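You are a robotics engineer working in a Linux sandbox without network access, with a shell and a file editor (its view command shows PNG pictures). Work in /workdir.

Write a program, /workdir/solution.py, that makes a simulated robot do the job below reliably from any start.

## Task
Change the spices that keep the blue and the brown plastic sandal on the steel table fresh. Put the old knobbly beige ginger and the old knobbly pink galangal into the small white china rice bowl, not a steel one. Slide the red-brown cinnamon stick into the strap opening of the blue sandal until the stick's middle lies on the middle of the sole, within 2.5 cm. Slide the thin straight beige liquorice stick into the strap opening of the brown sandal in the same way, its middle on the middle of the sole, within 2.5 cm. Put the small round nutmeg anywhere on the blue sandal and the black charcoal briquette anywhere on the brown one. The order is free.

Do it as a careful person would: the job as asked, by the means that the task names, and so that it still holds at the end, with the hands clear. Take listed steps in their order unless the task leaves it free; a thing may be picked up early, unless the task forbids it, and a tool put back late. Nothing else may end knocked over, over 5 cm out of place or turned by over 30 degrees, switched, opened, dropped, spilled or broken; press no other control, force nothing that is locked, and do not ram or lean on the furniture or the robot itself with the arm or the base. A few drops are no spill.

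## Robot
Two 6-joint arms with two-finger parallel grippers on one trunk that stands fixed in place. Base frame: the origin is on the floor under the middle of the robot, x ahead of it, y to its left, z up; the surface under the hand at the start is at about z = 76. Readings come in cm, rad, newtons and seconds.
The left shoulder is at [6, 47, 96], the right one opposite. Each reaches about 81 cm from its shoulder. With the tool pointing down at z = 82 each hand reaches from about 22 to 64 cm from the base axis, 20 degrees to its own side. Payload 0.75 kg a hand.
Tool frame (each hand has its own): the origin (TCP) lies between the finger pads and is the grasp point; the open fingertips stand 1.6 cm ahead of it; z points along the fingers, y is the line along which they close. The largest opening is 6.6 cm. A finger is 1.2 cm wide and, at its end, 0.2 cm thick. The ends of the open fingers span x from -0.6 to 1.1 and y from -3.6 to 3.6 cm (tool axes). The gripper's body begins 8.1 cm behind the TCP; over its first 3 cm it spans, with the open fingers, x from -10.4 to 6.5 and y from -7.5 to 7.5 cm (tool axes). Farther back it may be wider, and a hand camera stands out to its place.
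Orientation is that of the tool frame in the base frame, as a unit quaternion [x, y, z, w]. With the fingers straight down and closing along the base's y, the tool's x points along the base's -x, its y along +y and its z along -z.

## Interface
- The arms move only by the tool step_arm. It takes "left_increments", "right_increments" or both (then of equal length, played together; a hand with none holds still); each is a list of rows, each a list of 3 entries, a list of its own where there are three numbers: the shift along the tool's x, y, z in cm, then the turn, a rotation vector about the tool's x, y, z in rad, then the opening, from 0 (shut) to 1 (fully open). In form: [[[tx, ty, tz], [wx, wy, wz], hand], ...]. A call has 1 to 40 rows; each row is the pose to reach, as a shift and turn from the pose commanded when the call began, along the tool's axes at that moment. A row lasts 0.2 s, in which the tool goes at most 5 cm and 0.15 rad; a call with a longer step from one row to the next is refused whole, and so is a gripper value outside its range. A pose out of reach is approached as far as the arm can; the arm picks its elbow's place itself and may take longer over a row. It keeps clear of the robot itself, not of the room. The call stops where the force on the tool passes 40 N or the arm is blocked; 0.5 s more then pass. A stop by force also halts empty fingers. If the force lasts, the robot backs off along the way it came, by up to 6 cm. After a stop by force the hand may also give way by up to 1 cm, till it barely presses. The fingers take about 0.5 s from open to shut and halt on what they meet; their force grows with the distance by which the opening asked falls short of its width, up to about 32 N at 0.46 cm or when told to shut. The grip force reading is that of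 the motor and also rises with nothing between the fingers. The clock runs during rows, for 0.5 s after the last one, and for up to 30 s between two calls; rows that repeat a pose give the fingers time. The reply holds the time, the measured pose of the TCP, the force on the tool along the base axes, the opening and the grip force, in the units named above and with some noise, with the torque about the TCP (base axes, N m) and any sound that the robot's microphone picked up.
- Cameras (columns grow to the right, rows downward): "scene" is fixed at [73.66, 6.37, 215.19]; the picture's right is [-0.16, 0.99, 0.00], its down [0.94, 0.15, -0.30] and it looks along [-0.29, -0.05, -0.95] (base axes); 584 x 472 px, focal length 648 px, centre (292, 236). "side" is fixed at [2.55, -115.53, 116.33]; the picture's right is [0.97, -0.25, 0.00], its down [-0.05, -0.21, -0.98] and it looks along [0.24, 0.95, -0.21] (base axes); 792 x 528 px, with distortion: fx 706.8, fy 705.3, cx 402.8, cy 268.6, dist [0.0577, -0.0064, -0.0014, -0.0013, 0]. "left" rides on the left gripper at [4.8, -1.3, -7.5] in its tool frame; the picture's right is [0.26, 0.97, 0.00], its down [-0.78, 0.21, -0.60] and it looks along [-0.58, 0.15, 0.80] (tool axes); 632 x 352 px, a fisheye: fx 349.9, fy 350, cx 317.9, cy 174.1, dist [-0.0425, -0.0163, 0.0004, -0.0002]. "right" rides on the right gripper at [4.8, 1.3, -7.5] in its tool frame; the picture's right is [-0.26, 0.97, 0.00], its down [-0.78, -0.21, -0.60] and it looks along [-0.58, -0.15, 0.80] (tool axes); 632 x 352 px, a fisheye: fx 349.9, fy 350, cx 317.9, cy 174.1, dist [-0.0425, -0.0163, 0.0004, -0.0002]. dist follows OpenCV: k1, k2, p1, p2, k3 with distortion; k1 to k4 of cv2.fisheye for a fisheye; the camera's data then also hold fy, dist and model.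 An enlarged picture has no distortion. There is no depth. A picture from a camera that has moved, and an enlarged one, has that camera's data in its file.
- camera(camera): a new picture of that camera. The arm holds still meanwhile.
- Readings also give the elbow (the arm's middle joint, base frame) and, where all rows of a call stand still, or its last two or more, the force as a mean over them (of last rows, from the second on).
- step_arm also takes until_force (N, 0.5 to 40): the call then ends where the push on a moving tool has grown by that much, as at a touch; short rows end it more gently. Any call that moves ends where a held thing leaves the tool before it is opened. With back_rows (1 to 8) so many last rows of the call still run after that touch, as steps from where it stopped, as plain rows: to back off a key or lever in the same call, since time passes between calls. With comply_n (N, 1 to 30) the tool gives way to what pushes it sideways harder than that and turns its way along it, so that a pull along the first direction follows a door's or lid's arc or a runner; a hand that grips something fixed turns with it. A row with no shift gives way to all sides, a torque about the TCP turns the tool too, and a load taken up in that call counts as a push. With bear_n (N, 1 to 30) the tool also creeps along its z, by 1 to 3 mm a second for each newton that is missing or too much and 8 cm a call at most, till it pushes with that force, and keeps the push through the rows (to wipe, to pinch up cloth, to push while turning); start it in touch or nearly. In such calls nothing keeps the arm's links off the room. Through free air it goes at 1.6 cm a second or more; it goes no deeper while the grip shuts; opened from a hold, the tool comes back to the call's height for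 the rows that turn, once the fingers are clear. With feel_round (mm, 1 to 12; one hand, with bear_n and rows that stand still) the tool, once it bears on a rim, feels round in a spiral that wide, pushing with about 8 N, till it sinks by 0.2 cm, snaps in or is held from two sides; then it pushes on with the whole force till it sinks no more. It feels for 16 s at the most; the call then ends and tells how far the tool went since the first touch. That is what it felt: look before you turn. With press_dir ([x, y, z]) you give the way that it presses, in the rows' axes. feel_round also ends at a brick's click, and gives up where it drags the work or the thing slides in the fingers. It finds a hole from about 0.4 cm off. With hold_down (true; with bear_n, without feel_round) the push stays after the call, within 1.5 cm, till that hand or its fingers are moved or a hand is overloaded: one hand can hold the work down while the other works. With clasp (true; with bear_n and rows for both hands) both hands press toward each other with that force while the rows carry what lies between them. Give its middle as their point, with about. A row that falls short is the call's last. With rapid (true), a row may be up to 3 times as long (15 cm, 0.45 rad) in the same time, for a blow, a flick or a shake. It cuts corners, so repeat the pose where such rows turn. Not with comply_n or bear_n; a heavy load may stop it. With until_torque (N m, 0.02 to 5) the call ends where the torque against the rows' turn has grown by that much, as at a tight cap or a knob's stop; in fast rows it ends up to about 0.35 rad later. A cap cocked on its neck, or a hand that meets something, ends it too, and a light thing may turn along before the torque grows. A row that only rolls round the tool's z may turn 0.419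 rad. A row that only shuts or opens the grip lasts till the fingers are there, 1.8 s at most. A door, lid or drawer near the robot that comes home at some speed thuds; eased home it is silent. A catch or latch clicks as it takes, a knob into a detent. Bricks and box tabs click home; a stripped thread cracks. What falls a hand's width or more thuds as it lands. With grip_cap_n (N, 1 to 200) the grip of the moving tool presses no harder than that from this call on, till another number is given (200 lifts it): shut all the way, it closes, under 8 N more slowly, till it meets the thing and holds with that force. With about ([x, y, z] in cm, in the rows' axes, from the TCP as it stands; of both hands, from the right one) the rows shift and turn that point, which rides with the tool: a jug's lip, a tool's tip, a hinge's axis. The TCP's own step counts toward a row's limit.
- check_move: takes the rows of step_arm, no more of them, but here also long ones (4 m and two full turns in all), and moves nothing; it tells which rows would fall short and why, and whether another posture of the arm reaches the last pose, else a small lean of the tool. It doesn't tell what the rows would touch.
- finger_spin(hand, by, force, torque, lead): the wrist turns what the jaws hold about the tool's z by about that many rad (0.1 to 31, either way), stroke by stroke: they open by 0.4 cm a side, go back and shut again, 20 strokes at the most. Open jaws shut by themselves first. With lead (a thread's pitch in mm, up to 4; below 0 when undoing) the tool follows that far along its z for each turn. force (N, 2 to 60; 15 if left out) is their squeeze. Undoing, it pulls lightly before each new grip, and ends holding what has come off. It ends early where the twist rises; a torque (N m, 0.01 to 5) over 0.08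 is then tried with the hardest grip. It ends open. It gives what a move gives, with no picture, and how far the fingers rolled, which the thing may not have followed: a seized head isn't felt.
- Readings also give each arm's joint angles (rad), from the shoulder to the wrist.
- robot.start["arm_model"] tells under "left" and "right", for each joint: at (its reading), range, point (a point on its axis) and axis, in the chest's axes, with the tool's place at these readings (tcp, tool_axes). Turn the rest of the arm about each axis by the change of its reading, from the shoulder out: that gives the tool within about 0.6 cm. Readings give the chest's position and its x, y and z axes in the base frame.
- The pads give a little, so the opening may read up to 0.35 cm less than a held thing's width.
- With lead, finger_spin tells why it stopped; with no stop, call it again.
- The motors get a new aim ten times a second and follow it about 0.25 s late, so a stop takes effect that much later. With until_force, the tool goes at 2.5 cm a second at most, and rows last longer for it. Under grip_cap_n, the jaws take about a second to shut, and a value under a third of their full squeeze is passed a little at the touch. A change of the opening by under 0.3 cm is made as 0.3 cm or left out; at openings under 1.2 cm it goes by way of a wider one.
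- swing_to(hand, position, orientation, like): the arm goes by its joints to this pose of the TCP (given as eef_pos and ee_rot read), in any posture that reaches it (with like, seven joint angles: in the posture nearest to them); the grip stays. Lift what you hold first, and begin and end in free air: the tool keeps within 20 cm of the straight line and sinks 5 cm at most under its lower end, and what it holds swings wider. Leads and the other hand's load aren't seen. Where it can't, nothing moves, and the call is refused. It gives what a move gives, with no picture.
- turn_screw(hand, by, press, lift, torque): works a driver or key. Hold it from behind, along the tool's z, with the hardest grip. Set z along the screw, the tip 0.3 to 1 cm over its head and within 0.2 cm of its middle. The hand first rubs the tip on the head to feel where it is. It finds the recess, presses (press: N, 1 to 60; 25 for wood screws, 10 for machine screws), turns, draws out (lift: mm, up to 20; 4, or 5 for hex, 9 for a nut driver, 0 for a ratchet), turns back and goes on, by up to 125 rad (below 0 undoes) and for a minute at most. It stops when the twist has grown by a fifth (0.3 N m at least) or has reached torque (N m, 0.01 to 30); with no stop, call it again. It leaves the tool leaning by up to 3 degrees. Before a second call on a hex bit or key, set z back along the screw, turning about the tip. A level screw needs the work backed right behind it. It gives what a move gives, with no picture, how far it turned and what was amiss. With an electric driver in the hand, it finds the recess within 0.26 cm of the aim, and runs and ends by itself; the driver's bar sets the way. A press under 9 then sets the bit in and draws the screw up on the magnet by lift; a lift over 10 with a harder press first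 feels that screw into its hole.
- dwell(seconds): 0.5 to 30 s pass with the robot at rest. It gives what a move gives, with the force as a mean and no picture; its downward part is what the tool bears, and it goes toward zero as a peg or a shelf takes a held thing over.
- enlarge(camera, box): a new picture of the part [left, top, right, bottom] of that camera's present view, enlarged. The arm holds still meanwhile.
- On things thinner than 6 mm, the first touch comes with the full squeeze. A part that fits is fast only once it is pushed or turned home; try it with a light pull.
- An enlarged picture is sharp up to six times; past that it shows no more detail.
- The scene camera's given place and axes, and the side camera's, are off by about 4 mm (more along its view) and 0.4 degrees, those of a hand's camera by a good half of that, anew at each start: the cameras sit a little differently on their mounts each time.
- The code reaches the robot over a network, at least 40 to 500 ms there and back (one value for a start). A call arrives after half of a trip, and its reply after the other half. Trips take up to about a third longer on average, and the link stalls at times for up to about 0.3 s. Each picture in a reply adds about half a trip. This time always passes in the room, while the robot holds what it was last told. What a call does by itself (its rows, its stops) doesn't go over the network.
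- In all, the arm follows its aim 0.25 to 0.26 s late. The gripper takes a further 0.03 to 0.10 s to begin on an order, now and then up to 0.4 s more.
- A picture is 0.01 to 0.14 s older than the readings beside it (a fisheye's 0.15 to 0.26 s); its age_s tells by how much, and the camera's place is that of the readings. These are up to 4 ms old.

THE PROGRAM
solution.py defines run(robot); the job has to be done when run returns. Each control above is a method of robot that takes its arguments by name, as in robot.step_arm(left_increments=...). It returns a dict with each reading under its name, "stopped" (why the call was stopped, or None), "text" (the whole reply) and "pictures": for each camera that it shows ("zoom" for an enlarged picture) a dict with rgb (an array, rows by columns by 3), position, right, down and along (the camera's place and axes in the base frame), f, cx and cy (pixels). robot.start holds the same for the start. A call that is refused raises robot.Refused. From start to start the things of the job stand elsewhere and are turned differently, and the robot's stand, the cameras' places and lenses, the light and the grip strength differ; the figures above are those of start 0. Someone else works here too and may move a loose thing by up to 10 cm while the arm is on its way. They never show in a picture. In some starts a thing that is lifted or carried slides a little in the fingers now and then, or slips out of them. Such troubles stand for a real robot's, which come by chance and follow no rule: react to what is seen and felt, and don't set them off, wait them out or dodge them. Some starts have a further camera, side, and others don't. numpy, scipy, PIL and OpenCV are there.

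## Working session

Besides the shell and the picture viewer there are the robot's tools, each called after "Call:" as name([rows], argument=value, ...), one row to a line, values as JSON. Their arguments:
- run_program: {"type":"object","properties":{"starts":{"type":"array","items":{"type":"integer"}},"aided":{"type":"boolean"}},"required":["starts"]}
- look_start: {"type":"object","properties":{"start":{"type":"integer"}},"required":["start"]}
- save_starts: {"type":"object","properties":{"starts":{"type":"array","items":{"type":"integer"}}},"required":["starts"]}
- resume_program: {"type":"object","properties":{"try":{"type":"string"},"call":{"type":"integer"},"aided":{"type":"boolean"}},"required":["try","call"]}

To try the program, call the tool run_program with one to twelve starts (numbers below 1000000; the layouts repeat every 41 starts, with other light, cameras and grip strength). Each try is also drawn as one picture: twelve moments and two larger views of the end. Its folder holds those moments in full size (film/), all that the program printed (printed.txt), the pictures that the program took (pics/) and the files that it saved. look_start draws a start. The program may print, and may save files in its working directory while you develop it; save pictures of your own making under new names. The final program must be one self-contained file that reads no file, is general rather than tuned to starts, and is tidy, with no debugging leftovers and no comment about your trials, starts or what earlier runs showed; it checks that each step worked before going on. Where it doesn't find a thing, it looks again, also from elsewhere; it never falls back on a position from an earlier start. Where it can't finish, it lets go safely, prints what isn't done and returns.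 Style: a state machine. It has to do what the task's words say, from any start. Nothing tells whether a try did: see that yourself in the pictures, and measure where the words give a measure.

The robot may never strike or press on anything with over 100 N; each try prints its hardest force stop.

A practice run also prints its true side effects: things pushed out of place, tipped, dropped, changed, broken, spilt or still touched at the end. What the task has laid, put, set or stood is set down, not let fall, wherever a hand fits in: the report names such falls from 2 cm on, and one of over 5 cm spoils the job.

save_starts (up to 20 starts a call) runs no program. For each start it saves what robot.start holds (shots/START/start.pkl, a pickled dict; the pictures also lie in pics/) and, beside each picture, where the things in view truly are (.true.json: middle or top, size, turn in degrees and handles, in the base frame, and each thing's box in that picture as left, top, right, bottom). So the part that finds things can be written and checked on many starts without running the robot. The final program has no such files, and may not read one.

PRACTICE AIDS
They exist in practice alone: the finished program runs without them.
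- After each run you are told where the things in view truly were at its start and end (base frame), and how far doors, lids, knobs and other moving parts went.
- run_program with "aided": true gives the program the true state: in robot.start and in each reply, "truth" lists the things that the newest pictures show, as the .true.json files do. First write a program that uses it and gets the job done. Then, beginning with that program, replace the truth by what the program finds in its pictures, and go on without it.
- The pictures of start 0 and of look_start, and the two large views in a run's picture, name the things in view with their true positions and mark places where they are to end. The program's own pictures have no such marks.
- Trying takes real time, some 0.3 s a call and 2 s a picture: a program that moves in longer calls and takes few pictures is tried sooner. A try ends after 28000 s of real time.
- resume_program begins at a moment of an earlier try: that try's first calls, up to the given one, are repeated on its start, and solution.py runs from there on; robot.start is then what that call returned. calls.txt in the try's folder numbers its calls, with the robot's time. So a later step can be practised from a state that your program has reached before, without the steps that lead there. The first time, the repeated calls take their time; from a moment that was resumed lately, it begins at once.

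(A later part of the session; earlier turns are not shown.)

```bash
cd /workdir; cat src/p7_job.py
```

```text
# ------------------------------------------------------------------------------------------------
# The state machine
# ------------------------------------------------------------------------------------------------

class State(enum.Enum):
    START = enum.auto()
    SURVEY = enum.auto()
    CALIBRATE = enum.auto()
    SEARCH = enum.auto()
    CHOOSE = enum.auto()
    APPROACH = enum.auto()
    AIM = enum.auto()
    GRASP = enum.auto()
    CARRY = enum.auto()
    CHECK_GOAL = enum.auto()
    RELOCATE = enum.auto()
    PLACE = enum.auto()
    CONFIRM = enum.auto()
    PUT_BACK = enum.auto()
    LET_GO = enum.auto()
    WITHDRAW = enum.auto()
    FINISHED = enum.auto()


def in_place(thing, things):
    """Whether a thing lies where the task wants it, with some margin for the cameras' errors."""
    goal = things.get(GOAL[thing.name])
    if goal is None:
        return False
    if thing.name in ROOTS:
        return in_bowl(thing, goal)
    if thing.name in STICKS:
        along, across = goal.to_local(thing.xy)
        nose = along + thing.shape.length / 2 * abs(thing.axis @ goal.axis)
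        return np.hypot(along, across) < 2.1 and nose > STRAP_FROM + 0.4
    return sole_gap(goal, thing.x, thing.y) < -0.8


class Job:
    """Each state is a method of the same name that does its step, checks it and names the next state."""

    TRIES, LOOKS, MISHAPS = 8, 5, 30
    BEFORE = {"liquorice": ("galangal",), "cinnamon": ("ginger",), "nutmeg": ("ginger", "cinnamon"),
              "charcoal": ("galangal", "liquorice")}

    def __init__(self, robot):
        self.hands = {name: Hand(robot, name) for name in ("left", "right")}
        self.eyes = Eyes(robot, self.hands)
        self.things, self.last_known = {}, {}
        self.tries, self.failed_grasps, self.stuck = dict.fromkeys(GOAL, 0), {name: [] for name in GOAL}, set()
        self.sought, self.looks, self.mishaps, self.calibrated, self.relocations = [], [], 0, False, 0
        self.machines = self.plan = self.name = self.hand = None

    def run(self):
        state = State.START
        while state is not State.FINISHED:
            try:
                state = getattr(self, state.name.lower())()
            except Interrupted as reason:
                print(f"{state.name.lower()} interrupted: {reason}")
                state = self.after_mishap(state, reason)
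        undone = self.undone()
        print("not done: " + ", ".join(undone) if undone else "all six things are in place")

    def after_mishap(self, state, reason):
        self.mishaps += 1
        if self.mishaps > self.MISHAPS and state in (State.LET_GO, State.WITHDRAW):
            return State.FINISHED
        if state in (State.APPROACH, State.GRASP):
            self.note_failed_grasp()
        if self.hand.load is not None and state is not State.PUT_BACK and not reason.is_slip:
            return State.PUT_BACK
        return State.LET_GO

    # What the states share

    @property
    def thing(self):
        return self.things[self.name]

    def undone(self):
        return [n for n in GOAL if n not in self.things or not in_place(self.things[n], self.things)]

    def missing(self):
        return [n for n in Eyes.ORDER if n not in self.things]

    def map_machines(self):
        self.machines = Space()
        self.machines.add_machine(PRESS, self.eyes.wheel)
        self.machines.add_machine(SHAVER, self.eyes.wheel + SHAVER_FROM_WHEEL)
        self.machines.add_machine({"boxes": [PLATFORM]}, (0, 0))

    def space(self, hand, without=None, parked=True):
        """The free space of one hand; the other one is parked or stays where it is."""
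        space = Space(self.machines.grid)
        other, = (h for h in self.hands.values() if h is not hand)
        space.add_arm(other.arm, self.park_angles(other) if parked else other.q)
        for name, thing in self.things.items():
            if name != without and not in_bowl(thing, self.things.get("bowl")):
                space.add_thing(thing)
        return space

    def planner(self, name, hands):
        return Planner([h.arm for h in hands], {h.name: self.space(h, name) for h in hands}, self.things,
                       self.eyes.wheel[0] - TABLE_EDGE_FROM_WHEEL, self.failed_grasps[name])

    def note_failed_grasp(self):
        if self.plan:
            self.failed_grasps[self.name].append((self.hand.name, self.thing.xy, self.plan.grasp.route(self.thing)[1][0]))

    @staticmethod
    def park_angles(hand):
        side = -hand.arm.sign
        return hand.arm.solve(np.array([24, 43 * side, 103.0]), turn(2, side * np.radians(60)) @ FINGERS_DOWN)[0]

    def travel(self, hand, goal, space):
        """Moves through free space, the slower the less room there is.  Tells whether there was a way."""
        opening = hand.opening if hand.load is None else hand.width
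        path = Wayfinder(space, hand.arm, opening, hand.load).find(hand.q, goal)
        if path is not None:
            room = ndimage.minimum_filter1d(space.clearance(hand.arm, path, opening, hand.load), 9)
            hand.follow(path, np.clip(0.7 + 0.7 * room, 0.8, 3.5 if hand.load is None else 2.6))
        return path is not None

    def travel_to_best(self, hand, poses, merits, space):
        """Goes to the best of some poses to which there is a way, and gives its number or None."""
        merits = merits - 0.002 * merits.max(initial=0) * norm((poses - hand.q) * JOINT_SWEEP)
        return next((i for i in np.argsort(-merits)[:5] if self.travel(hand, poses[i], space)), None)

    def free_poses(self, hand, space):
        """Joint angles, drawn at random, that hold the hand in free air over the table."""
        low, high = table_area(self.eyes.wheel)
        x, y, z, yaw, pitch = np.random.default_rng(2).uniform(
            (low[0] - 6 if hand.load is None else low[0] + 6, low[1], TRAVEL_HEIGHT, -np.pi, -0.5),
            (*high, TRAVEL_HEIGHT + (14 if hand.load is None else 4), np.pi, 0.5), (12000, 5)).T
        q, ok = hand.arm.solve(np.column_stack([x, y, z]), turn(2, yaw) @ turn(1, pitch) @ FINGERS_DOWN)
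        q = q[ok & (hand.arm.strain(q) < 0.2)]
        return q[space.clearance(hand.arm, q, FULL_OPENING, hand.load) > 3][:500]

    def park(self, hand, parked=True):
        goal = self.park_angles(hand)
        if hand.miss(goal) > 3 and not self.travel(hand, goal, self.space(hand, None, parked)):
            hand.retrace(0)
        hand.trail = [hand.reading]

    def holds(self):
        return 0.45 * self.thing.shape.width < self.hand.width < self.plan.grasp.opening - 0.15

    def descend(self, points, rots, press):
        """Follows a route from its hover to its first pose and presses on by so many cm."""
        hand = self.hand
        close = points[0] + 0.6 * (points[1] - points[0]) / norm(points[1] - points[0])
        path = hand.line(np.vstack([close, points[1:]]), rots)[::-1]
        hand.follow(path, 0.9)
        hand.settle(path[-1])
        hand.touch_down(points[0], rots[0], press)

    def others(self):
        return {name: thing for name, thing in self.things.items() if name != self.name}

    def replan_place(self, limit=np.inf):
        """Finds a place at the goal for the grasp that the hand has.  Tells whether there is one."""
        planner = self.planner(self.name, [self.hand])
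        for wide in (False, True):
            places = places_for(self.thing, self.things, wide)
            cost, place = planner.best_place(self.hand.arm, self.thing, self.plan.grasp, places, limit)
            if cost < limit:
                limit, self.plan = cost, replace(self.plan, place=place, is_stop=False)
        return np.isfinite(limit)

    # The states

    def start(self):
        """Finds the machines and takes both hands out of the scene camera's view."""
        if not self.eyes.find_machines():
            print("the machines on the table are not to be seen, so the arms stay where they are")
            return State.FINISHED
        self.map_machines()
        for hand in self.hands.values():
            self.hand = hand
            hand.align()
            self.park(hand, parked=False)
        self.eyes.find_machines()
        self.map_machines()
        return State.SURVEY

    def survey(self):
        """Finds all things with the scene camera."""
        self.last_known.update(self.things)
        self.things = self.eyes.survey(self.things)
        if not self.calibrated:
            return State.CALIBRATE
        if self.missing() != self.sought:
            self.sought, self.looks = self.missing(), []
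        return State.SEARCH if self.sought and len(self.looks) < self.LOOKS else State.CHOOSE

    def calibrate(self):
        """Shows the things to each hand's camera from two sides, to learn where that hand truly is."""
        self.calibrated = True
        marks = np.vstack([np.zeros((0, 3))] + [landmarks(thing) for thing in self.things.values()])
        for hand in self.hands.values():
            self.hand, space = hand, self.space(hand)
            poses = self.free_poses(hand, space)
            shown = self.eyes.would_show(hand, poses, marks, self.machines)
            worth, fresh = np.ones(len(marks)), np.ones(len(poses))
            for _ in range(2):
                best = self.travel_to_best(hand, poses, fresh * (shown @ worth), space)
                if best is not None:
                    self.eyes.observe(hand, self.things, (4.5, 1.5))
                    worth *= 1 - 0.6 * shown[best]
                    fresh *= np.clip(norm(poses[:, 3:] - poses[best, 3:]), 0.2, 1)
            self.park(hand)
        return State.SURVEY

    def search(self):
        """Looks for missing things with a hand's camera, first where they were or where the scene camera is blind."""
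        missing, spots = self.missing(), grid(*table_area(self.eyes.wheel), 2.5)
        spots = np.column_stack([spots, np.full(len(spots), SOLE + 1)])
        hints = [self.last_known[n] for n in missing if n in self.last_known]
        hints += [self.things[s] for s in SANDALS if s in self.things and set(missing) & set(ROOTS) - set(self.last_known)]
        worth = (1.1 - self.machines.sight_is_free(spots, self.eyes.scene_position)) * (self.machines.distance(spots) > 0)
        worth *= 1 + sum(10 * np.exp(-norm(spots[:, :2] - hint.xy) ** 2 / 200) for hint in hints)
        worth *= np.prod([1 - 0.9 * shown for shown in self.looks], 0)
        options = []
        for hand in self.hands.values():
            space = self.space(hand)
            poses = self.free_poses(hand, space)
            options.append((hand, space, poses, self.eyes.would_show(hand, poses, spots, self.machines)))
        self.hand, space, poses, shown = max(options, key=lambda option: (option[3] @ worth).max(initial=0))
        self.looks.append(np.zeros(len(spots)))
        best = self.travel_to_best(self.hand, poses, shown @ worth, space)
        if best is not None:
            self.looks[-1] = shown[best]
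            view, _ = self.eyes.observe(self.hand, self.things)
            spot = np.average(spots[:, :2], 0, shown[best] * worth + 1e-9)
            self.things.update(self.eyes.seek(view, missing, self.things, spot))
        return State.WITHDRAW

    def choose(self):
        """Plans the next carry."""
        waiting = [n for n in self.undone() if n in self.things and GOAL[n] in self.things
                   and self.tries[n] < self.TRIES and n not in self.stuck]
        ready = [n for n in waiting if not set(self.BEFORE.get(n, ())) & set(waiting)]
        if not ready or self.mishaps > self.MISHAPS:
            return State.FINISHED
        self.name = ready[0]
        self.tries[self.name] += 1
        self.plan = self.planner(self.name, self.hands.values()).plan(self.thing)
        if self.plan is None:
            self.stuck.add(self.name)
            return State.CHOOSE
        self.hand, self.relocations = self.hands[self.plan.arm.name], 0
        return State.APPROACH

    def approach(self):
        """Takes the open hand to where it hovers before the grasp."""
        hand = self.hand
        hover = hand.line(*self.plan.grasp.route(self.thing))[-1]
        hand.opening = self.plan.grasp.opening
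        if not self.travel(hand, hover, self.space(hand, self.name)):
            self.note_failed_grasp()
            return State.WITHDRAW
        hand.settle(hover, 0.4)
        return State.AIM

    def aim(self):
        """Finds the thing with the hand's camera and makes sure that nothing has moved meanwhile."""
        view, matches = self.eyes.observe(self.hand, self.things)
        match = matches[self.name] = near(view, self.thing, self.things.values(), 2.0, pull=0.025)
        wary = self.tries[self.name] < self.TRIES - 2
        if wary and (self.eyes.changes(self.eyes.scene(), self.things, matches) or not match.found):
            if not match.found and not match.refutes:
                self.note_failed_grasp()
            return State.WITHDRAW
        if match.found:
            self.things[self.name] = match.thing
        return State.GRASP

    def grasp(self):
        """Goes down round the thing, shuts the fingers and lifts it."""
        hand, thing = self.hand, self.thing
        points, rots = self.plan.grasp.route(thing)
        self.descend(points, rots, 0.75 if self.name in STICKS else 0.0)
        hand.shut(thing.shape.squeeze)
        if not self.holds():
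            self.note_failed_grasp()
            hand.open(self.plan.grasp.opening)
            hand.follow(hand.line(points, rots))
            self.things[self.name] = replace(thing, sure=False)
            return State.WITHDRAW
        hand.load, self.plan.picked_at = self.plan.grasp.load(thing), len(hand.trail) - 1
        hand.follow(hand.line(points, rots), 0.8)
        return State.CARRY if self.holds() else State.LET_GO

    def carry(self):
        """Takes the thing to where the hand hovers before setting it down."""
        hand = self.hand
        hover = hand.line(*self.plan.place.route(self.thing, self.plan.grasp))[-1]
        if not self.travel(hand, hover, self.space(hand, self.name)):
            self.note_failed_grasp()
            return State.PUT_BACK
        hand.settle(hover, 0.4)
        return State.CHECK_GOAL if self.holds() else State.LET_GO

    def check_goal(self):
        """Makes sure that nothing has moved meanwhile, and fits the place to the goal as the hand sees it."""
        others, goal = self.others(), self.things[GOAL[self.name]]
        (view, matches), scene = self.eyes.observe(self.hand, others), self.eyes.scene()
        if not self.relocations and (self.eyes.changes(scene, others, matches) or not (
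                self.plan.is_stop or stands_still([view, scene], goal, others.values()))):
            return State.RELOCATE
        match = near(view, goal, others.values(), 1.5, 0.15, pull=0.06)
        if match.quality > 0.55 and not self.plan.is_stop:
            self.plan.place, self.things[goal.name] = self.plan.place.moved(goal, match.thing), match.thing
        return State.PLACE

    def relocate(self):
        """Holds the thing aside, surveys the table again and finds a new place for it."""
        hand, space = self.hand, self.space(self.hand, self.name)
        self.relocations += 1
        spots = grid(self.plan.place.pos[:2] - 12, self.plan.place.pos[:2] + 12, 4)
        poses = self.free_poses(hand, space)
        hidden = self.eyes.would_hide(hand, poses, np.column_stack([spots, np.full(len(spots), SOLE)]))
        self.travel_to_best(hand, poses, 1 - hidden.mean(1), space)
        self.last_known.update(self.things)
        self.things = {**self.eyes.survey(self.things, held=self.name), self.name: self.thing}
        if GOAL[self.name] not in self.things:
            return State.PUT_BACK
        if not self.replan_place():
            planner = self.planner(self.name, [hand])
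            cost, stop = planner.best_place(hand.arm, self.thing, self.plan.grasp, planner.stops(self.thing))
            if not np.isfinite(cost):
                return State.PUT_BACK
            self.plan = replace(self.plan, place=stop, is_stop=True)
        return State.CARRY

    def place(self):
        """Sets the thing down, or slides it in, lets go and leaves."""
        hand, thing, place = self.hand, self.thing, self.plan.place
        points, rots = place.route(thing, self.plan.grasp)
        self.descend(points, rots, 0.0 if self.name in ROOTS and not self.plan.is_stop else 0.75)
        hand.open(max(release_opening(thing), hand.width + 1.2))
        hand.load = None
        self.things[self.name] = place.expected(thing, self.others().values())
        hand.follow(hand.line(points, rots), 0.8)
        return State.CONFIRM

    def confirm(self):
        """Looks with the hand's camera whether the thing lies where it was set down."""
        match = near(self.eyes.from_hand(self.hand), self.thing, self.things.values(), 2.5, np.pi / 2)
        if match.is_clear:
            self.things[self.name] = match.thing
        self.stuck.clear()
        return State.WITHDRAW

    def put_back(self):
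        """Takes the thing back, the way it came, to where it was picked up."""
        self.hand.retrace(self.plan.picked_at)
        return State.LET_GO

    def let_go(self):
        """Opens the hand after a step that failed; what it held has to be found anew."""
        hand = self.hand
        if hand.load is not None:
            x, y, _ = hand.pose[0]
            self.things[self.name], hand.load = replace(self.thing, x=x, y=y, sure=False), None
        hand.open(max(hand.width + 1.5, 3.0) if hand.opening == 0 else hand.opening)
        return State.WITHDRAW

    def withdraw(self):
        """Takes the hand out of the scene camera's view."""
        self.park(self.hand)
        self.hand.align()
        return State.SURVEY


def run(robot):
    Job(robot).run()
```

```bash
cd /workdir; cat src/p5_sight.py
```

```text
# ------------------------------------------------------------------------------------------------
# Matching outlines to pictures
# ------------------------------------------------------------------------------------------------

def ramp(values, zero, one):
    return np.clip((values - zero) / (one - zero), 0, 1)


def circle(count):
    angles = np.arange(count) * 2 * np.pi / count
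    return np.column_stack([np.cos(angles), np.sin(angles), 0 * angles])


GLOBE = np.vstack([circle(12) * np.cos(a) + UP * np.sin(a) for a in (-1.1, -0.55, 0, 0.55, 1.1)] + [UP, -UP])


def globes(centres, radii):
    """Points on some spheres."""
    return (np.reshape(centres, (-1, 1, 3)) + np.reshape(radii, (-1, 1, 1)) * GLOBE).reshape(-1, 3)


def machine_hulls(parts, xy, margin=0.4):
    """The parts of a machine as sets of points, each to be taken as convex."""
    hulls = [combinations(*zip(np.subtract(low, margin), np.add(high, margin))).T for low, high in parts["boxes"]]
    hulls += [globes([a, b], radius + margin) for a, b, radius in parts["rods"]]
    hulls += [centre + np.roll(np.vstack([circle(16) * radius + half * UP, circle(16) * radius - half * UP]), axis + 1, 1)
              for centre, axis, radius, half in parts["discs"]]
    return [hull + (*xy, TABLE) for hull in hulls]


STRAP = np.array([(along, side * across, SOLE + height * scale)
                  for along, scale in ((STRAP_FROM, 1.0), (STRAP_TO, 0.8)) for side in (-1, 1)
                  for across, height in ((4.7, 0), (4.5, 2.0), (3.3, 3.4), (1.3, STRAP_HEIGHT))])


def hull_of(thing):
    """Points of a thing that span its outline from any side; of the bowl, its rim."""
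    if thing.name in SANDALS:
        points = np.vstack([[(along, side * across, z) for along, across in HALF_SOLE for side in (-1, 1)
                             for z in (TABLE, SOLE)]])
    elif thing.name == "bowl":
        points = circle(48) * 5.25 + BOWL_RIM * UP
    else:
        s = thing.shape
        if thing.name == "charcoal":
            points = np.vstack([circle(12) * 1.85 + z * UP for z in (-4.5, 4.5)])
            points = points[:, ::-1] if thing.fallen else points
        elif thing.name == "nutmeg":
            points = GLOBE * (s.width + 0.3, s.width + 0.3, s.height) / 2
        else:
            rings = ((1, 1),) if thing.name in STICKS else ((0.5, 1), (1, 0.5))
            points = np.vstack([(circle(12)[:, ::-1] * girth + (end * along, 0, 0)) * (s.length, s.width, s.height) / 2
                                for along, girth in rings for end in (-1, 1)])
        points = points + thing.centre[2] * UP
    return points @ turn(2, thing.yaw).T + (thing.x, thing.y, 0)


class View:
    """A picture, freed of distortion, with its camera's pose and the convex things that block its sight.

    The green wheel is a blocker of its own kind: one can see between its spokes."""

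    def __init__(self, picture, blockers=(), wheel=()):
        self.position = np.array(picture["position"], float)
        self.axes = np.column_stack([picture["right"], picture["down"], picture["along"]])
        self.f, self.middle = picture["f"], np.array([picture["cx"], picture["cy"]]) - 0.5
        rgb = np.asarray(picture["rgb"], np.float32) / 255
        self.valid = np.ones(rgb.shape[:2], np.float32)
        if picture.get("model") == "fisheye":
            lens = np.array([[self.f, 0, self.middle[0]], [0, picture["fy"], self.middle[1]], [0, 0, 1]])
            size = (int(1.4 * rgb.shape[1]), int(1.4 * rgb.shape[0]))
            self.f, self.middle = 0.9 * self.f, np.array(size) / 2
            flat = np.array([[self.f, 0, self.middle[0]], [0, self.f, self.middle[1]], [0, 0, 1]])
            maps = cv2.fisheye.initUndistortRectifyMap(lens, np.array(picture["dist"], float), np.eye(3), flat, size,
                                                       cv2.CV_32FC1)
            rgb = cv2.remap(cv2.GaussianBlur(rgb, (0, 0), 0.8), *maps, cv2.INTER_LINEAR, borderMode=cv2.BORDER_REPLICATE)
            self.valid = cv2.remap(self.valid, *maps, cv2.INTER_NEAREST)
        self.rgb, self.blockers, self.wheel = cv2.GaussianBlur(rgb, (0, 0), 0.5), list(blockers), list(wheel)
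        self.hue, self.saturation, self.value = cv2.split(cv2.cvtColor(self.rgb, cv2.COLOR_RGB2HSV))

    def local(self, points):
        return (points - self.position) @ self.axes

    def pixels(self, local):
        return self.middle + self.f * local[..., :2] / np.maximum(local[..., 2:], 0.3)

    def sample(self, image, points, shifts):
        """The image's values (shifts, points, channels) where these points show after each shift."""
        x, y, z = (np.add.outer(s, p) for s, p in zip(np.float32(shifts @ self.axes[:2]).T, np.float32(self.local(points)).T))
        scale = np.float32(self.f) / np.maximum(z, 0.3)
        x, y = x * scale + np.float32(self.middle[0]), y * scale + np.float32(self.middle[1])
        return np.concatenate([cv2.remap(image, x[i:i + 30000], y[i:i + 30000], cv2.INTER_LINEAR)
                               for i in range(0, len(x), 30000)]).reshape(*x.shape, -1)

    def cover(self, hulls):
        """The pixels that these convex things fill."""
        mask = np.zeros(self.valid.shape, np.uint8)
        for hull in hulls:
            local = self.local(hull)
            front, back = local[local[:, 2] > 0.5], local[local[:, 2] <= 0.5][:, None]
            if len(front):
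                cut = front + (back - front) * ((front[:, 2] - 0.5) / (front[:, 2] - back[..., 2]))[..., None]
                corners = self.pixels(np.vstack([front, cut.reshape(-1, 3)]))
                cv2.fillConvexPoly(mask, cv2.convexHull(np.round(corners).astype(np.int32)), 1)
        return mask

    def shows(self, points):
        """Whether some of these points fall within the picture."""
        local = self.local(points)
        return np.any((local[:, 2] > 1) & np.all(np.abs(self.pixels(local) - self.middle) < self.middle, 1))

    def is_behind(self, hull, points):
        """Whether a convex thing lies wholly beyond these points."""
        ray = points.mean(0) - self.position
        ways = GLOBE[GLOBE @ ray > 0.3 * norm(ray)].T
        return np.any((hull @ ways).min(0) > (points @ ways).max(0))

    def colour(self, hue, saturation, value=(-1, 0, 1, 2)):
        """How well each pixel keeps within soft bounds, each given as (0, 1, 1, 0) corners."""
        like = 1.0
        for channel, (a, b, c, d) in zip((self.hue, self.saturation, self.value), (hue, saturation, value)):
            like = like * ramp(channel, a, b) * ramp(channel, d, c)
        return like

    def outline(self, hull, count):
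        """Evenly spaced points on the outline of a convex thing, and their outward directions."""
        ray = hull.mean(0) - self.position
        ray /= norm(ray)
        depth = np.maximum((hull - self.position) @ ray, 0.3)
        flat = (hull - self.position) / depth[:, None]
        across = np.cross(ray, self.axes[:, 0])
        across /= norm(across)
        order = cv2.convexHull(np.float32(flat @ np.column_stack([np.cross(across, ray), across])), returnPoints=False)[:, 0]
        order = np.append(order, order[0])
        way = np.append(0, np.cumsum(norm(np.diff(flat[order], axis=0))))
        marks = (np.arange(count) + 0.5) * way[-1] / count
        points = np.column_stack([np.interp(marks, way, column) for column in hull[order].T])
        normals = np.cross(np.roll(points, -1, 0) - np.roll(points, 1, 0), points - self.position)
        normals *= np.sign(((points - hull.mean(0)) * normals).sum()) / norm(normals)[:, None]
        return points, normals


ANY = (-1, 0, 360, 361)
GREEN = ((75, 90, 160, 175), (0.2, 0.32, 1, 2))
DEEP_GREEN = (GREEN[0], (0.33, 0.45, 1, 2))
BLUE = ((185, 195, 228, 240), (0.15, 0.3, 1, 2))
COOL = ((65, 75, 260, 270), (0.1, 0.2, 1, 2))
PALE = (ANY, (-1, 0, 0.36, 0.5), (0.2, 0.35, 1, 2))
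CHINA = (ANY, (-1, 0, 0.45, 0.6), (0.12, 0.25, 1, 2))
COLOURS = {"blue sandal": BLUE,
           "brown sandal": ((4, 11, 31, 36), (0.12, 0.24, 1, 2), (0.03, 0.08, 0.8, 0.92)),
           "ginger": ((26, 31, 47, 55), (0.15, 0.3, 1, 2), (0.1, 0.2, 1, 2)),
           "liquorice": ((26, 31, 52, 62), (0.1, 0.22, 1, 2), (0.1, 0.2, 1, 2)),
           "galangal": ((6, 13, 29, 35), (0.15, 0.3, 1, 2), (0.15, 0.3, 1, 2)),
           "cinnamon": ((2, 9, 26, 32), (0.1, 0.25, 1, 2), (0.03, 0.08, 0.85, 1.0)),
           "nutmeg": ((14, 20, 35, 41), (0.08, 0.2, 1, 2), (0.05, 0.12, 1, 2)),
           "charcoal": (ANY, (-1, 0, 0.6, 0.7), (-1, 0, 0.55, 0.72))}


class Evidence:
    """What one view says for and against poses of one thing."""

    def __init__(self, view, thing, others, nearby=True):
        self.view, others = view, {other.name: other for other in others if other.name != thing.name}
        level = SOLE - 1 if thing.name in SANDALS else BOWL_RIM - 1 if thing.name == "bowl" else thing.centre[2]
        self.scale = view.f / max(norm(np.array([thing.x, thing.y, level]) - view.position), 8)  # pixels a cm

        def in_front(hulls):
            return [np.maximum(hull, (-np.inf, -np.inf, level)) for hull in hulls if hull[:, 2].max() > level
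                    and not (nearby and thing.upright and view.is_behind(hull, hull_of(thing)))]

        sandals, bowl = [other for other in others.values() if other.name in SANDALS], others.get("bowl")
        hulls = in_front(view.blockers + [STRAP @ turn(2, s.yaw).T + (s.x, s.y, 0) for s in sandals])
        hulls += [self.halo(other) for other in others.values() if other.name in GOAL and not in_bowl(other, bowl)]
        if bowl and thing.name in GOAL and thing.name not in ROOTS:
            hulls += in_front([np.vstack([hull_of(bowl), (bowl.x, bowl.y, TABLE)])])
        spokes = cv2.dilate(np.uint8(view.colour(*GREEN) > 0.5), np.ones((3, 3))) & view.cover(in_front(view.wheel))
        visible = view.valid * (1 - (view.cover(hulls) | spokes))
        if thing.name == "bowl":
            soles = view.cover([hull_of(s) for s in sandals])
            channels = [*self.edges(), np.maximum(soles, 1 - view.colour(*CHINA))]
            visible = cv2.erode(visible, np.ones((5, 5)))
        else:
            contrast = 1.0 if thing.name in SANDALS else self.warmer(thing.name) if thing.name != "charcoal" \
                else self.darker(others.get("brown sandal"))
            channels = [view.colour(*COLOURS[thing.name]) * contrast]
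        self.image = cv2.merge([np.float32(visible * c) for c in [1] + channels])

    @staticmethod
    def halo(thing):
        """A thing with a margin, so that nothing of it is taken for another one."""
        spokes = hull_of(thing) - thing.centre
        return thing.centre + spokes * (1 + (0.5 if thing.name in ROOTS else 0.3) / norm(spokes))[:, None] \
            + 0.25 * np.sign(spokes @ np.cross(UP, thing.axis))[:, None] * np.cross(UP, thing.axis)

    def ground(self, image, width, operation=cv2.MORPH_OPEN):
        """The image without its peaks (or, closed, its dips) that are narrower than so many cm."""
        shrink = min(3.0 / self.scale, 1.0)
        small = cv2.blur(cv2.resize(image, None, fx=shrink, fy=shrink, interpolation=cv2.INTER_AREA), (2, 2))
        size = int(width * self.scale * shrink) | 1
        small = cv2.morphologyEx(small, operation, cv2.getStructuringElement(cv2.MORPH_ELLIPSE, (size, size)))
        return cv2.resize(small, image.shape[::-1])

    def darker(self, sandal):
        """How clearly each pixel is darker than the table round it, or greyer than the brown sandal."""
        (red, green, _), light = cv2.split(np.log(self.view.rgb + 0.02)), np.log(self.view.value + 0.02)
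        darker = ramp(self.ground(light, 7.0, cv2.MORPH_CLOSE) - light, 0.15, 0.5) * (1 - self.view.colour(*DEEP_GREEN))
        sole = self.view.cover([hull_of(sandal)] if sandal else []) > 0
        brown = (red - green)[sole & (self.view.colour(*COLOURS["brown sandal"]) > 0.5)]
        if len(brown) < 50:
            return darker * ramp(red - green, 0.3, 0.2)
        return np.maximum(darker, sole) * ramp(np.median(brown) - red + green, 0.05, 0.12)

    def warmer(self, name):
        """How clearly each pixel is warmer in colour than what lies round it, or brighter than a brown sole."""
        view = self.view
        cool = cv2.dilate(np.uint8(view.colour(*COOL) > 0.5), np.ones((5, 5))) > 0
        steel = view.rgb[(view.colour(*PALE) > 0.9) & (view.value < 0.9) & (view.hue < 90)]
        steel = np.median(steel, 0) if len(steel) else np.full(3, 0.5, np.float32)
        here, around = (np.log(rgb + 0.02) @ np.float32([[1, 0, 0], [-1, 1, 1], [0, -1, 0]])
                        for rgb in (view.rgb, np.where(cool[..., None], steel, view.rgb)))
        width = 2.4 if name in STICKS else 4.5
        redder, yellower, brighter = (here[..., k] - self.ground(around[..., k], width) for k in range(3))
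        on_brown = ramp(self.ground(around[..., 0], width, cv2.MORPH_CLOSE), 0.16, 0.22)
        return np.max([ramp(redder, 0.03, 0.09), on_brown * ramp(brighter, 0.12, 0.3),
                       ramp(yellower, 0.08, 0.2) * (name == "liquorice")], 0)

    def edges(self):
        """The edges' direction as cosine and sine of twice their angle, weaker where faint or off their crest."""
        blur = max(0.1 * self.scale, 0.5)
        light = np.log(self.view.rgb + 0.05)
        smooth = cv2.GaussianBlur(light, (0, 0), blur) - cv2.GaussianBlur(light, (0, 0), 6 * blur)
        dx, dy = (cv2.Sobel(smooth, cv2.CV_32F, *order, scale=self.scale / 8) for order in ((1, 0), (0, 1)))
        xx, yy, xy = (cv2.GaussianBlur((a * b).mean(2), (0, 0), blur) for a, b in ((dx, dx), (dy, dy), (dx, dy)))
        size = int(1.5 * self.scale) | 1
        crest = cv2.dilate(xx + yy, cv2.getStructuringElement(cv2.MORPH_ELLIPSE, (size, size)))
        weight = 1 / ((crest + 0.001) ** 0.4 * (xx + yy + 0.001) ** 0.6)
        return (xx - yy) * weight, 2 * xy * weight

    def along_edge(self, points, normals, shifts):
        """How well edges run along an outline, and the share of it that is in sight."""
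        view = self.view
        out = view.pixels(view.local(points + 0.1 * normals)) - view.pixels(view.local(points))
        angle = 2 * np.arctan2(out[:, 1], out[:, 0])
        seen, cosine, sine, _ = np.moveaxis(view.sample(self.image, points, shifts), -1, 0)
        return (cosine * np.cos(angle) + sine * np.sin(angle)).mean(1), seen.mean(1)

    def scores(self, thing, shifts, count, slack):
        """For each shift of the thing: the share of its outline that the view bears out, and the share in sight.

        The outline is tested at `count` points and may be off by `slack` cm."""
        view = self.view
        points, normals = view.outline(hull_of(thing), count)
        if thing.name == "bowl":
            rim, seen = self.along_edge(points, normals, shifts)
            foot = circle(24) * BOWL_WALL[1, 0] + (thing.x, thing.y, TABLE + BOWL_WALL[1, 1])
            bottom, _ = self.along_edge(*view.outline(foot, count // 2), shifts)
            coloured = view.sample(self.image, points - normals, shifts)[..., 3].mean(1)
            return (rim + 0.2 * bottom - coloured - 0.1 * seen) / 0.85, seen
        band = max(0.9 if thing.name in SANDALS else 0.6, 1.8 * slack)
        depth = band if thing.name in SANDALS else min(band, 0.4 * thing.shape.width)
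        inner, outer = (sum(k / 6 * view.sample(self.image, points + k / 3 * reach * normals, shifts).mean(1)
                            for k in (1, 2, 3)) for reach in (-depth, band))
        return 1.5 * inner[:, 1] - 0.5 * inner[:, 0] - outer[:, 1], inner[:, 0]


@dataclass
class Match:
    """A pose found for a thing, the share of its outline that is borne out and the share that is in sight."""
    thing: Thing
    score: float
    seen: float

    @property
    def quality(self):
        return self.score / max(self.seen, 0.2)

    @property
    def found(self):
        return self.quality > 0.5 and self.score > 0.22

    @property
    def is_clear(self):
        return self.quality > 0.62 and self.score > 0.35

    @property
    def refutes(self):
        """Whether enough of the spot is in sight to say that the thing is not there."""
        return self.seen > 0.35 and self.quality < 0.25


def grid(low, high, step):
    x, y = np.meshgrid(*[(a + b) / 2 + step * np.arange(-int((b - a) / 2 / step), int((b - a) / 2 / step) + 1)
                         for a, b in zip(low, high)])
    return np.column_stack([x.ravel(), y.ravel()])


def fit(evidence, thing, low, high, swing, peaks=1, pull=0.0):
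    """The best poses of a thing within a box on the table and within `swing` of its heading.

    Each square cm away from where the thing is thought to be costs `pull`."""
    is_sandal = thing.name in SANDALS
    is_round = thing.name in ("bowl", "nutmeg") or thing.upright
    step = 1.2 if is_sandal else 0.4 if thing.name in STICKS + ("bowl",) else 0.6
    yaw_step = np.radians(12 if thing.name in ROOTS else 8)
    swing = 0 if is_round else min(swing, np.pi if is_sandal else np.pi / 2)

    def best(start, shifts, yaws, count, slack, keep=1):
        parts = np.array([evidence.scores(replace(start, yaw=yaw), shifts, count, slack) for yaw in yaws])
        merit = parts[:, 0] - pull * norm(start.xy + shifts - thing.xy) ** 2
        merit -= 0.02 * (wrap(yaws - thing.yaw)[:, None] / max(swing, 0.1)) ** 2
        found = []
        for _ in range(keep):
            k, i = np.unravel_index(np.argmax(merit), merit.shape)
            x, y = start.xy + shifts[i]
            found.append(Match(replace(start, x=x, y=y, yaw=wrap(yaws[k]), sure=True), *parts[k, :, i]))
            merit[np.ix_(np.abs(wrap(yaws - yaws[k])) < 2, norm(shifts - shifts[i]) < 3)] = -np.inf
        return found

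    turns = np.arange(-int(swing / yaw_step), int(swing / yaw_step) + 1)
    matches = best(thing, grid(low, high, step) - thing.xy, thing.yaw + yaw_step * turns, 16, 0.7 * step, peaks)
    for index in range(peaks):
        for share in (0.5, 0.25, 0.1):
            start = matches[index].thing
            turns = np.arange(-2, 3) * (swing > 0) * share * yaw_step
            matches[index], = best(start, grid((-3, -3), (3, 3), 1) * share * step, start.yaw + np.unique(turns), 64,
                                   (0.15 + 0.5 * share) * step)
    return sorted(matches, key=lambda m: -m.score)
```

```bash
cd /workdir; cat src/p6_eyes.py; cat dev/build.sh; cat dev/shim.py 2>/dev/null; ls dev
```

```text
# ------------------------------------------------------------------------------------------------
# Finding things
# ------------------------------------------------------------------------------------------------

def arm_hulls(arm, q, opening, load=None, whole=True):
    """The fingers and their load, or the whole arm, as convex sets of points."""
    pos, rot, elbow, wrist = arm.frames(q)
    parts = [np.column_stack([(arm.FINGER[:, :3] + (0, opening / 2, 0)) * (1, side, 1), arm.FINGER[:, 3]])
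             for side in (-1, 1)]
    parts += [] if load is None else [load + (0, 0, 0, 0.5)]
    parts += [arm.body[:14], arm.body[13:15], arm.body[15:]] if whole else []
    hulls = [globes(pos + apply(rot, part[:, :3]), part[:, 3] + (1.2 if whole else 0.2)) for part in parts]
    return hulls + ([globes([wrist, elbow], 5.0), globes([elbow, arm.shoulder], 5.5)] if whole else [])


def border(low, high, inset, height):
    """Points along the edge of a level rectangle."""
    (x0, y0), (x1, y1) = np.add(low[:2], inset), np.subtract(high[:2], inset)
    corners = np.array([(x0, y0, height), (x1, y0, height), (x1, y1, height), (x0, y1, height), (x0, y0, height)])
    return np.vstack([np.linspace(a, b, 12, endpoint=False) for a, b in zip(corners, corners[1:])]) + TABLE * UP


def find_wheel(view):
    """Where the press's wheel stands: its green rim and both machines' base plates must fit at once."""
    green, blue = np.float32(view.colour(*GREEN)), np.float32(view.colour(*BLUE))
    rim = np.roll(circle(48), 2, 1)
    probes = [(green, *[rim * (WHEEL_RADIUS + d) + WHEEL_HEIGHT * UP for d in (0, 2.2)])]
    for image, parts, at in ((green, PRESS, (0, 0)), (blue, SHAVER, SHAVER_FROM_WHEEL)):
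        probes += [(image, *[border(*parts["boxes"][0], sign * d, 1.0) + (*at, 0) for sign in (1, -1)]) for d in (0.5, 1.2)]
    shifts = grid((40, -30), (90, 70), 0.6)
    for _ in range(2):
        score = np.mean([view.sample(image, inner, shifts).mean((1, 2)) - view.sample(image, outer, shifts).mean((1, 2))
                         for image, inner, outer in probes], 0)
        wheel = shifts[np.argmax(score)]
        shifts = grid(wheel - 0.8, wheel + 0.8, 0.1)
    return wheel, score.max()


def landmarks(thing):
    if thing.name in SANDALS:
        return np.array([(*thing.to_world(along), SOLE) for along in (-8, 8)])
    return np.array([(thing.x, thing.y, BOWL_RIM) if thing.name == "bowl" else thing.centre])


def table_area(wheel):
    """Two corners of the part of the table on which the things may lie."""
    return wheel + (0.5 - TABLE_EDGE_FROM_WHEEL, -72), wheel + (26, 24)


def near(view, thing, others, reach=2.5, swing=0.4, pull=0.004):
    """The best match for a thing close to where it is thought to be."""
    return fit(Evidence(view, thing, others), thing, thing.xy - reach, thing.xy + reach, swing, pull=pull)[0]


def stands_still(views, thing, others):
    """Whether these views together show a thing where it was, and clearly better than a little way off."""
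    shifts, total = grid((-10, -10), (10, 10), 0.4), 0.0
    side = round(len(shifts) ** 0.5)
    for view in views:
        scores, _ = Evidence(view, thing, others).scores(thing, shifts, 48, 0.4)
        total += ndimage.maximum_filter(scores.reshape(side, side), 5).ravel()
    return total[norm(shifts) < 0.1].max() > total[norm(shifts) > 4].max() + 0.03


def collides(thing, others):
    """Whether a small thing in this pose would lie partly inside another one."""
    def balls(t):
        return t.centre + t.balls()[:, :3] @ turn(2, t.yaw).T, t.balls()[:, 3]

    if thing.name not in GOAL or any(other.name == "bowl" and in_bowl(thing, other) for other in others):
        return False
    centres, radii = balls(thing)
    return any(np.any(norm(centres[:, None] - c) < radii[:, None] + r - 0.9)
               for c, r in (balls(other) for other in others if other.name in GOAL and other.name != thing.name))


def grounded(view, match, others):
    """A match, fitted anew if the thing rests on something else there than was assumed."""
    floor = floor_under(match.thing, others)
    if match.thing.name not in GOAL or match.score < 0.1 or abs(floor - match.thing.floor) < 1:
        return match
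    return near(view, replace(match.thing, floor=floor), others, 2.0)


def anywhere(view, name, others, low, high):
    """The best match for a thing in a part of the table."""
    matches = []
    for fallen in (False, True)[:1 + (name == "charcoal")]:
        guess = Thing(name, *(low + high) / 2, fallen=fallen)
        matches += fit(Evidence(view, guess, others, nearby=False), guess, low, high, np.pi, 3)
    matches = [grounded(view, match, others) for match in matches]
    matches = [replace(match, score=0.0) if collides(match.thing, others) else match for match in matches]
    return max(matches, key=lambda match: match.score - 0.1 * match.thing.fallen)


class Eyes:
    """Takes the pictures, finds the things in them and ties each hand's camera to the scene camera."""

    ORDER = SANDALS + ("bowl",) + STICKS + ROOTS + ("charcoal", "nutmeg")
    DOUBT = np.append(np.radians([0.5, 0.6, 0.6, 2.5, 2.5, 2.5]), [1.0, 1.0, 0.4])  # joint offsets, shift
    PLAIN = 0.6  # a score that no other thing reaches by chance

    def __init__(self, robot, hands):
        self.robot, self.hands = robot, hands
        self.wheel, self.machines, self.wheel_hulls = None, [], []
        self.scene_position = np.array(robot.start["pictures"]["scene"]["position"])
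        self.sightings = {name: [] for name in hands}
        self.fields = {name: self.field(hand) for name, hand in hands.items()}

    def picture(self, camera):
        return self.robot.camera(camera=camera)["pictures"][camera]

    def find_machines(self):
        """Tells whether one of the cameras shows where the machines stand."""
        for camera in ("scene", "scene", "left", "right"):
            wheel, score = find_wheel(View(self.picture(camera)))
            if score > 0.15:
                *press, disc = machine_hulls(PRESS, wheel)
                self.wheel, self.wheel_hulls = wheel, [disc]
                self.machines = press + machine_hulls(SHAVER, wheel + SHAVER_FROM_WHEEL)
                return True
        return False

    def blockers(self, looking=None):
        return self.machines + [hull for hand in self.hands.values() for hull in
                                arm_hulls(hand.arm, hand.q, hand.width, hand.load, hand is not looking)]

    def scene(self, box=None):
        """A view from the scene camera, or an enlarged part of it, without the floor before the table."""
        picture = self.picture("scene") if box is None else self.robot.enlarge(camera="scene", box=box)["pictures"]["zoom"]
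        view = View(picture, self.blockers(), self.wheel_hulls)
        view.valid *= 1 - view.cover([combinations((-60, self.wheel[0] - TABLE_EDGE_FROM_WHEEL), (-150, 150), [TABLE]).T])
        return view

    def zoom(self, view, thing):
        """An enlarged view round a thing in a view from the scene camera."""
        size = np.array(view.valid.shape[::-1])
        corner = np.clip(view.pixels(view.local(landmarks(thing).mean(0))) - size / 6, 0, size - size // 3).astype(int)
        return self.scene([*map(int, corner), *map(int, corner + size // 3)])

    def mounted(self, hand, picture):
        """The view of a picture that a hand's camera has just taken."""
        view = View(picture, wheel=self.wheel_hulls)
        pos, rot = hand.nominal.pose(hand.reading)
        view.mount = (view.position - pos) @ rot, rot.T @ view.axes
        self.place_view(view, hand)
        return view

    def place_view(self, view, hand):
        """Puts a hand's view where that hand's corrected joint angles say it is."""
        pos, rot = hand.pose
        view.position, view.axes, view.blockers = pos + rot @ view.mount[0], rot @ view.mount[1], self.blockers(hand)

    def from_hand(self, hand):
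        return self.mounted(hand, self.picture(hand.name))

    def field(self, hand):
        """A view of a hand's camera, and the part of it that is well clear of its edges and the open fingers."""
        view = self.mounted(hand, self.robot.start["pictures"][hand.name])
        free = view.valid * (1 - view.cover(arm_hulls(hand.arm, hand.q, FULL_OPENING, whole=False)))
        return view, cv2.erode(free, np.ones((41, 41)), borderValue=0)

    def would_show(self, hand, q, points, space):
        """How well a hand's camera would show each point (columns) from each set of joint angles (rows)."""
        view, field = self.fields[hand.name]
        pos, rot = hand.arm.pose(q)
        eyes = pos + apply(rot, view.mount[0])
        local = (points - eyes[:, None]) @ rot @ view.mount[1]
        inside = ndimage.map_coordinates(field, np.moveaxis(view.pixels(local)[..., ::-1], -1, 0), order=0)
        return inside * ramp(norm(local), 60, 25) * space.sight_is_free(points, eyes[:, None])

    def would_hide(self, hand, q, points):
        """Whether an arm would hide each point (columns) from the scene camera at each set of joint angles (rows)."""
        centres, radii = hand.arm.balls(q, hand.width, hand.load)
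        rays = points - self.scene_position
        offs = centres[:, radii > 1] - self.scene_position
        squares = (offs ** 2).sum(-1)[..., None] - (offs @ (rays.T / norm(rays))) ** 2
        return np.any(squares < (radii[radii > 1, None] + 2) ** 2, 1)

    def survey(self, known, held=None):
        """All things that the scene camera shows, and those known to lie where it cannot see them."""
        view, found = self.scene(), {}
        known = {name: thing for name, thing in known.items() if name != held}
        for name in filter(known.__contains__, self.ORDER):
            match = near(view, known[name], {**known, **found}.values())
            if match.is_clear and norm(match.thing.xy - known[name].xy) < 1.0:
                found[name] = match.thing
        for name in self.ORDER:
            if name not in found and name != held:
                before = known.get(name)
                if before and "bowl" in found and in_bowl(before, known.get("bowl")):
                    x, y = before.xy + found["bowl"].xy - known["bowl"].xy
                    before = replace(before, x=x, y=y)
                thing = self.find(view, name, before, found)
                if thing:
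                    found[name] = thing
        return found

    def find(self, view, name, before, others):
        """A thing in a view from the scene camera, be it near its last pose or elsewhere, or None.

        A thing that was seen before is taken to be still there as long as its place is hidden."""
        stored, others = before and before.sure and in_bowl(before, others.get("bowl")), others.values()
        close = before and near(view, before, others, swing=np.pi / 2 if name in ROOTS else 0.4)
        if stored and not close.refutes:
            return before
        hidden = stored or (before and before.sure and not close.refutes)
        match = anywhere(view, name, others, *table_area(self.wheel))
        if close and close.score + 0.15 > match.score:
            match = grounded(view, close, others)
        elif hidden and match.score < self.PLAIN:
            return before
        if match.score > 0.1 and not match.is_clear:
            match = near(self.zoom(view, match.thing), match.thing, others, 1.8)
        return match.thing if match.found else before if hidden else None

    def seek(self, view, names, things, spot):
        """Those of the named things that a hand's view plainly shows round a spot on the table."""
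        low, high = table_area(self.wheel)
        low, high, found = np.maximum(low, spot - 18), np.minimum(high, spot + 18), {}
        for name in filter(names.__contains__, self.ORDER):
            others = [*things.values(), *found.values()]
            match = near(view, anywhere(view, name, others, low, high).thing, others)
            if match.is_clear:
                found[name] = match.thing
        return found

    def observe(self, hand, things, reaches=(2.0,)):
        """Looks for the things with a hand's camera and corrects the hand by where they show.

        Gives the view and the matches."""
        view, earlier = self.from_hand(hand), self.sightings[hand.name]
        for reach in reaches:
            matches, sightings = {}, []
            for name in filter(things.__contains__, self.ORDER):
                thing = things[name]
                if not view.shows(hull_of(thing)) or in_bowl(thing, things.get("bowl")):
                    continue
                seen = {n: m.thing for n, m in matches.items() if m.found}
                others = ({**things, **seen} if reach < 3 else seen).values()
                matches[name] = match = near(view, thing, others, reach, 0.2, 0.04 / reach ** 2)
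                if match.is_clear and match.seen > 0.65:
                    rays = view.local(landmarks(match.thing)) @ view.mount[1].T
                    sightings += [(hand.reading, view.mount[0], ray / norm(ray), mark)
                                  for ray, mark in zip(rays, landmarks(thing))]
            self.sightings[hand.name] = earlier + sightings
            self.adjust(hand)
            self.place_view(view, hand)
        return view, matches

    @staticmethod
    def changes(view, things, matches):
        """The things that a view or a hand's matches show to have left their places."""
        gone = []
        for name, thing in things.items():
            if not in_bowl(thing, things.get("bowl")):
                tests = [near(view, thing, things.values(), 1.5, 0.2)] + ([matches[name]] if name in matches else [])
                if any(test.refutes for test in tests) and not any(test.is_clear for test in tests):
                    gone.append(name)
        return gone

    def adjust(self, hand):
        """The small joint offsets and the shift of an arm that best explain its sightings, the nearest first."""
        if not self.sightings[hand.name]:
            return
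        readings, eyes, rays, marks = map(np.array, zip(*self.sightings[hand.name]))
        weights = (1 + (norm((readings - hand.reading) * JOINT_SWEEP) / 30) ** 2) ** -0.5

        def errors(values):
            pos, rot = hand.corrected_arm(values[:6], values[6:]).pose(readings + values[:6])
            offs = marks - pos - apply(rot, eyes)
            misses = np.cross(offs, apply(rot, rays)) * (weights / (0.2 + 0.004 * norm(offs)))[:, None]
            return np.append(misses / (1 + norm(misses)[:, None] ** 2 / 4) ** 0.25, values / self.DOUBT)

        values = least_squares(errors, np.zeros(9), x_scale=self.DOUBT).x
        hand.correct(values[:6], values[6:])
#!/bin/bash
# build.sh truth|dev|final
cd /workdir
case $1 in
 truth) cat src/p[1-4]*.py dev/truth_eyes.py src/p7*.py dev/shim.py > solution.py;;
 dev) cat src/p[1-7]*.py dev/shim.py > solution.py;;
 final) cat src/p[1-7]*.py > solution.py;;
esac
python3 -c "import ast;ast.parse(open('solution.py').read())" && wc -l solution.py


# ---- development only: a record of all calls ----
import pickle as _pickle, time as _time, traceback as _traceback


class _Recorder:
    def __init__(self, robot):
        self.robot, self.start, self.Refused, self.log, self.count, self.job = robot, robot.start, robot.Refused, [], 0, None
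        self.keep('start', {}, robot.start)

    def keep(self, call, args, reply):
        d = {k: v for k, v in reply.items() if k not in ('pictures', 'text')}
        d['pictures'] = {c: {k: v for k, v in p.items() if k != 'rgb'} for c, p in reply.get('pictures', {}).items()}
        d.update(call=call, args=args, index=self.count, state=getattr(self, 'state', None))
        if self.job:
            j = self.job
            d.update(name=j.name, things={n: vars(t) for n, t in j.things.items()},
                     loads={n: h.load for n, h in j.hands.items()}, offsets={n: np.r_[h.offset, h.arm.shoulder - h.nominal.shoulder] for n, h in j.hands.items()},
                     before={n: (h.command, h.learnt.copy()) for n, h in j.hands.items()})
        self.log.append(d)
        self.count += 1
        return reply

    def __getattr__(self, name):
        if name not in ('step_arm', 'camera', 'enlarge', 'dwell', 'check_move', 'swing_to'):
        return lambda **a: self.keep(name, a, getattr(self.robot, name)(**a))


def run(robot):
    rec = _Recorder(robot)
    out = open('states.txt', 'w')
    for s in State:
        f = getattr(Job, s.name.lower(), None)
        if f and not hasattr(f, 'plain'):
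            def wrapped(self, f=f, s=s):
                rec.state, t0 = s.name, _time.process_time()
                nxt = None
                try:
                    nxt = f(self)
                    return nxt
                finally:
                    h = self.hand
                    clock = [d['clock'] for d in rec.log if 'clock' in d][-1]
                    line = '%d t%.0f cpu%.1f %s->%s %s' % (rec.count - 1, clock, _time.process_time() - t0, s.name, nxt and nxt.name, self.name)
                    if h:
                        line += ' %s %s w%.2f' % (h.name[0], h.arm.pose(h.q)[0].round(1), h.width)
                    if s.name == 'CHOOSE' and self.plan and nxt and nxt.name == 'APPROACH':
                        line += ' cost %.1f stop %s' % (self.plan.cost, self.plan.is_stop)
                    print(line, file=out, flush=True)
            wrapped.plain = f
            setattr(Job, s.name.lower(), wrapped)
    try:
        rec.job = Job(rec)
        rec.job.run()
    except Exception:
        _traceback.print_exc(file=out)
        print(_traceback.format_exc()[-1200:])
    finally:
        out.close()
        _pickle.dump(rec.log, open('log.pkl', 'wb'))
a2.py
build.sh
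col.py
data.py
e1.py
e2.py
e3.py
explib.py
fake.py
geo.py
hard.py
lg.py
m.py
mont.py
ov.py
ov2.py
rp.py
rv.py
shim.py
sm.py
st.py
tp.py
truth_eyes.py
vt.py
```

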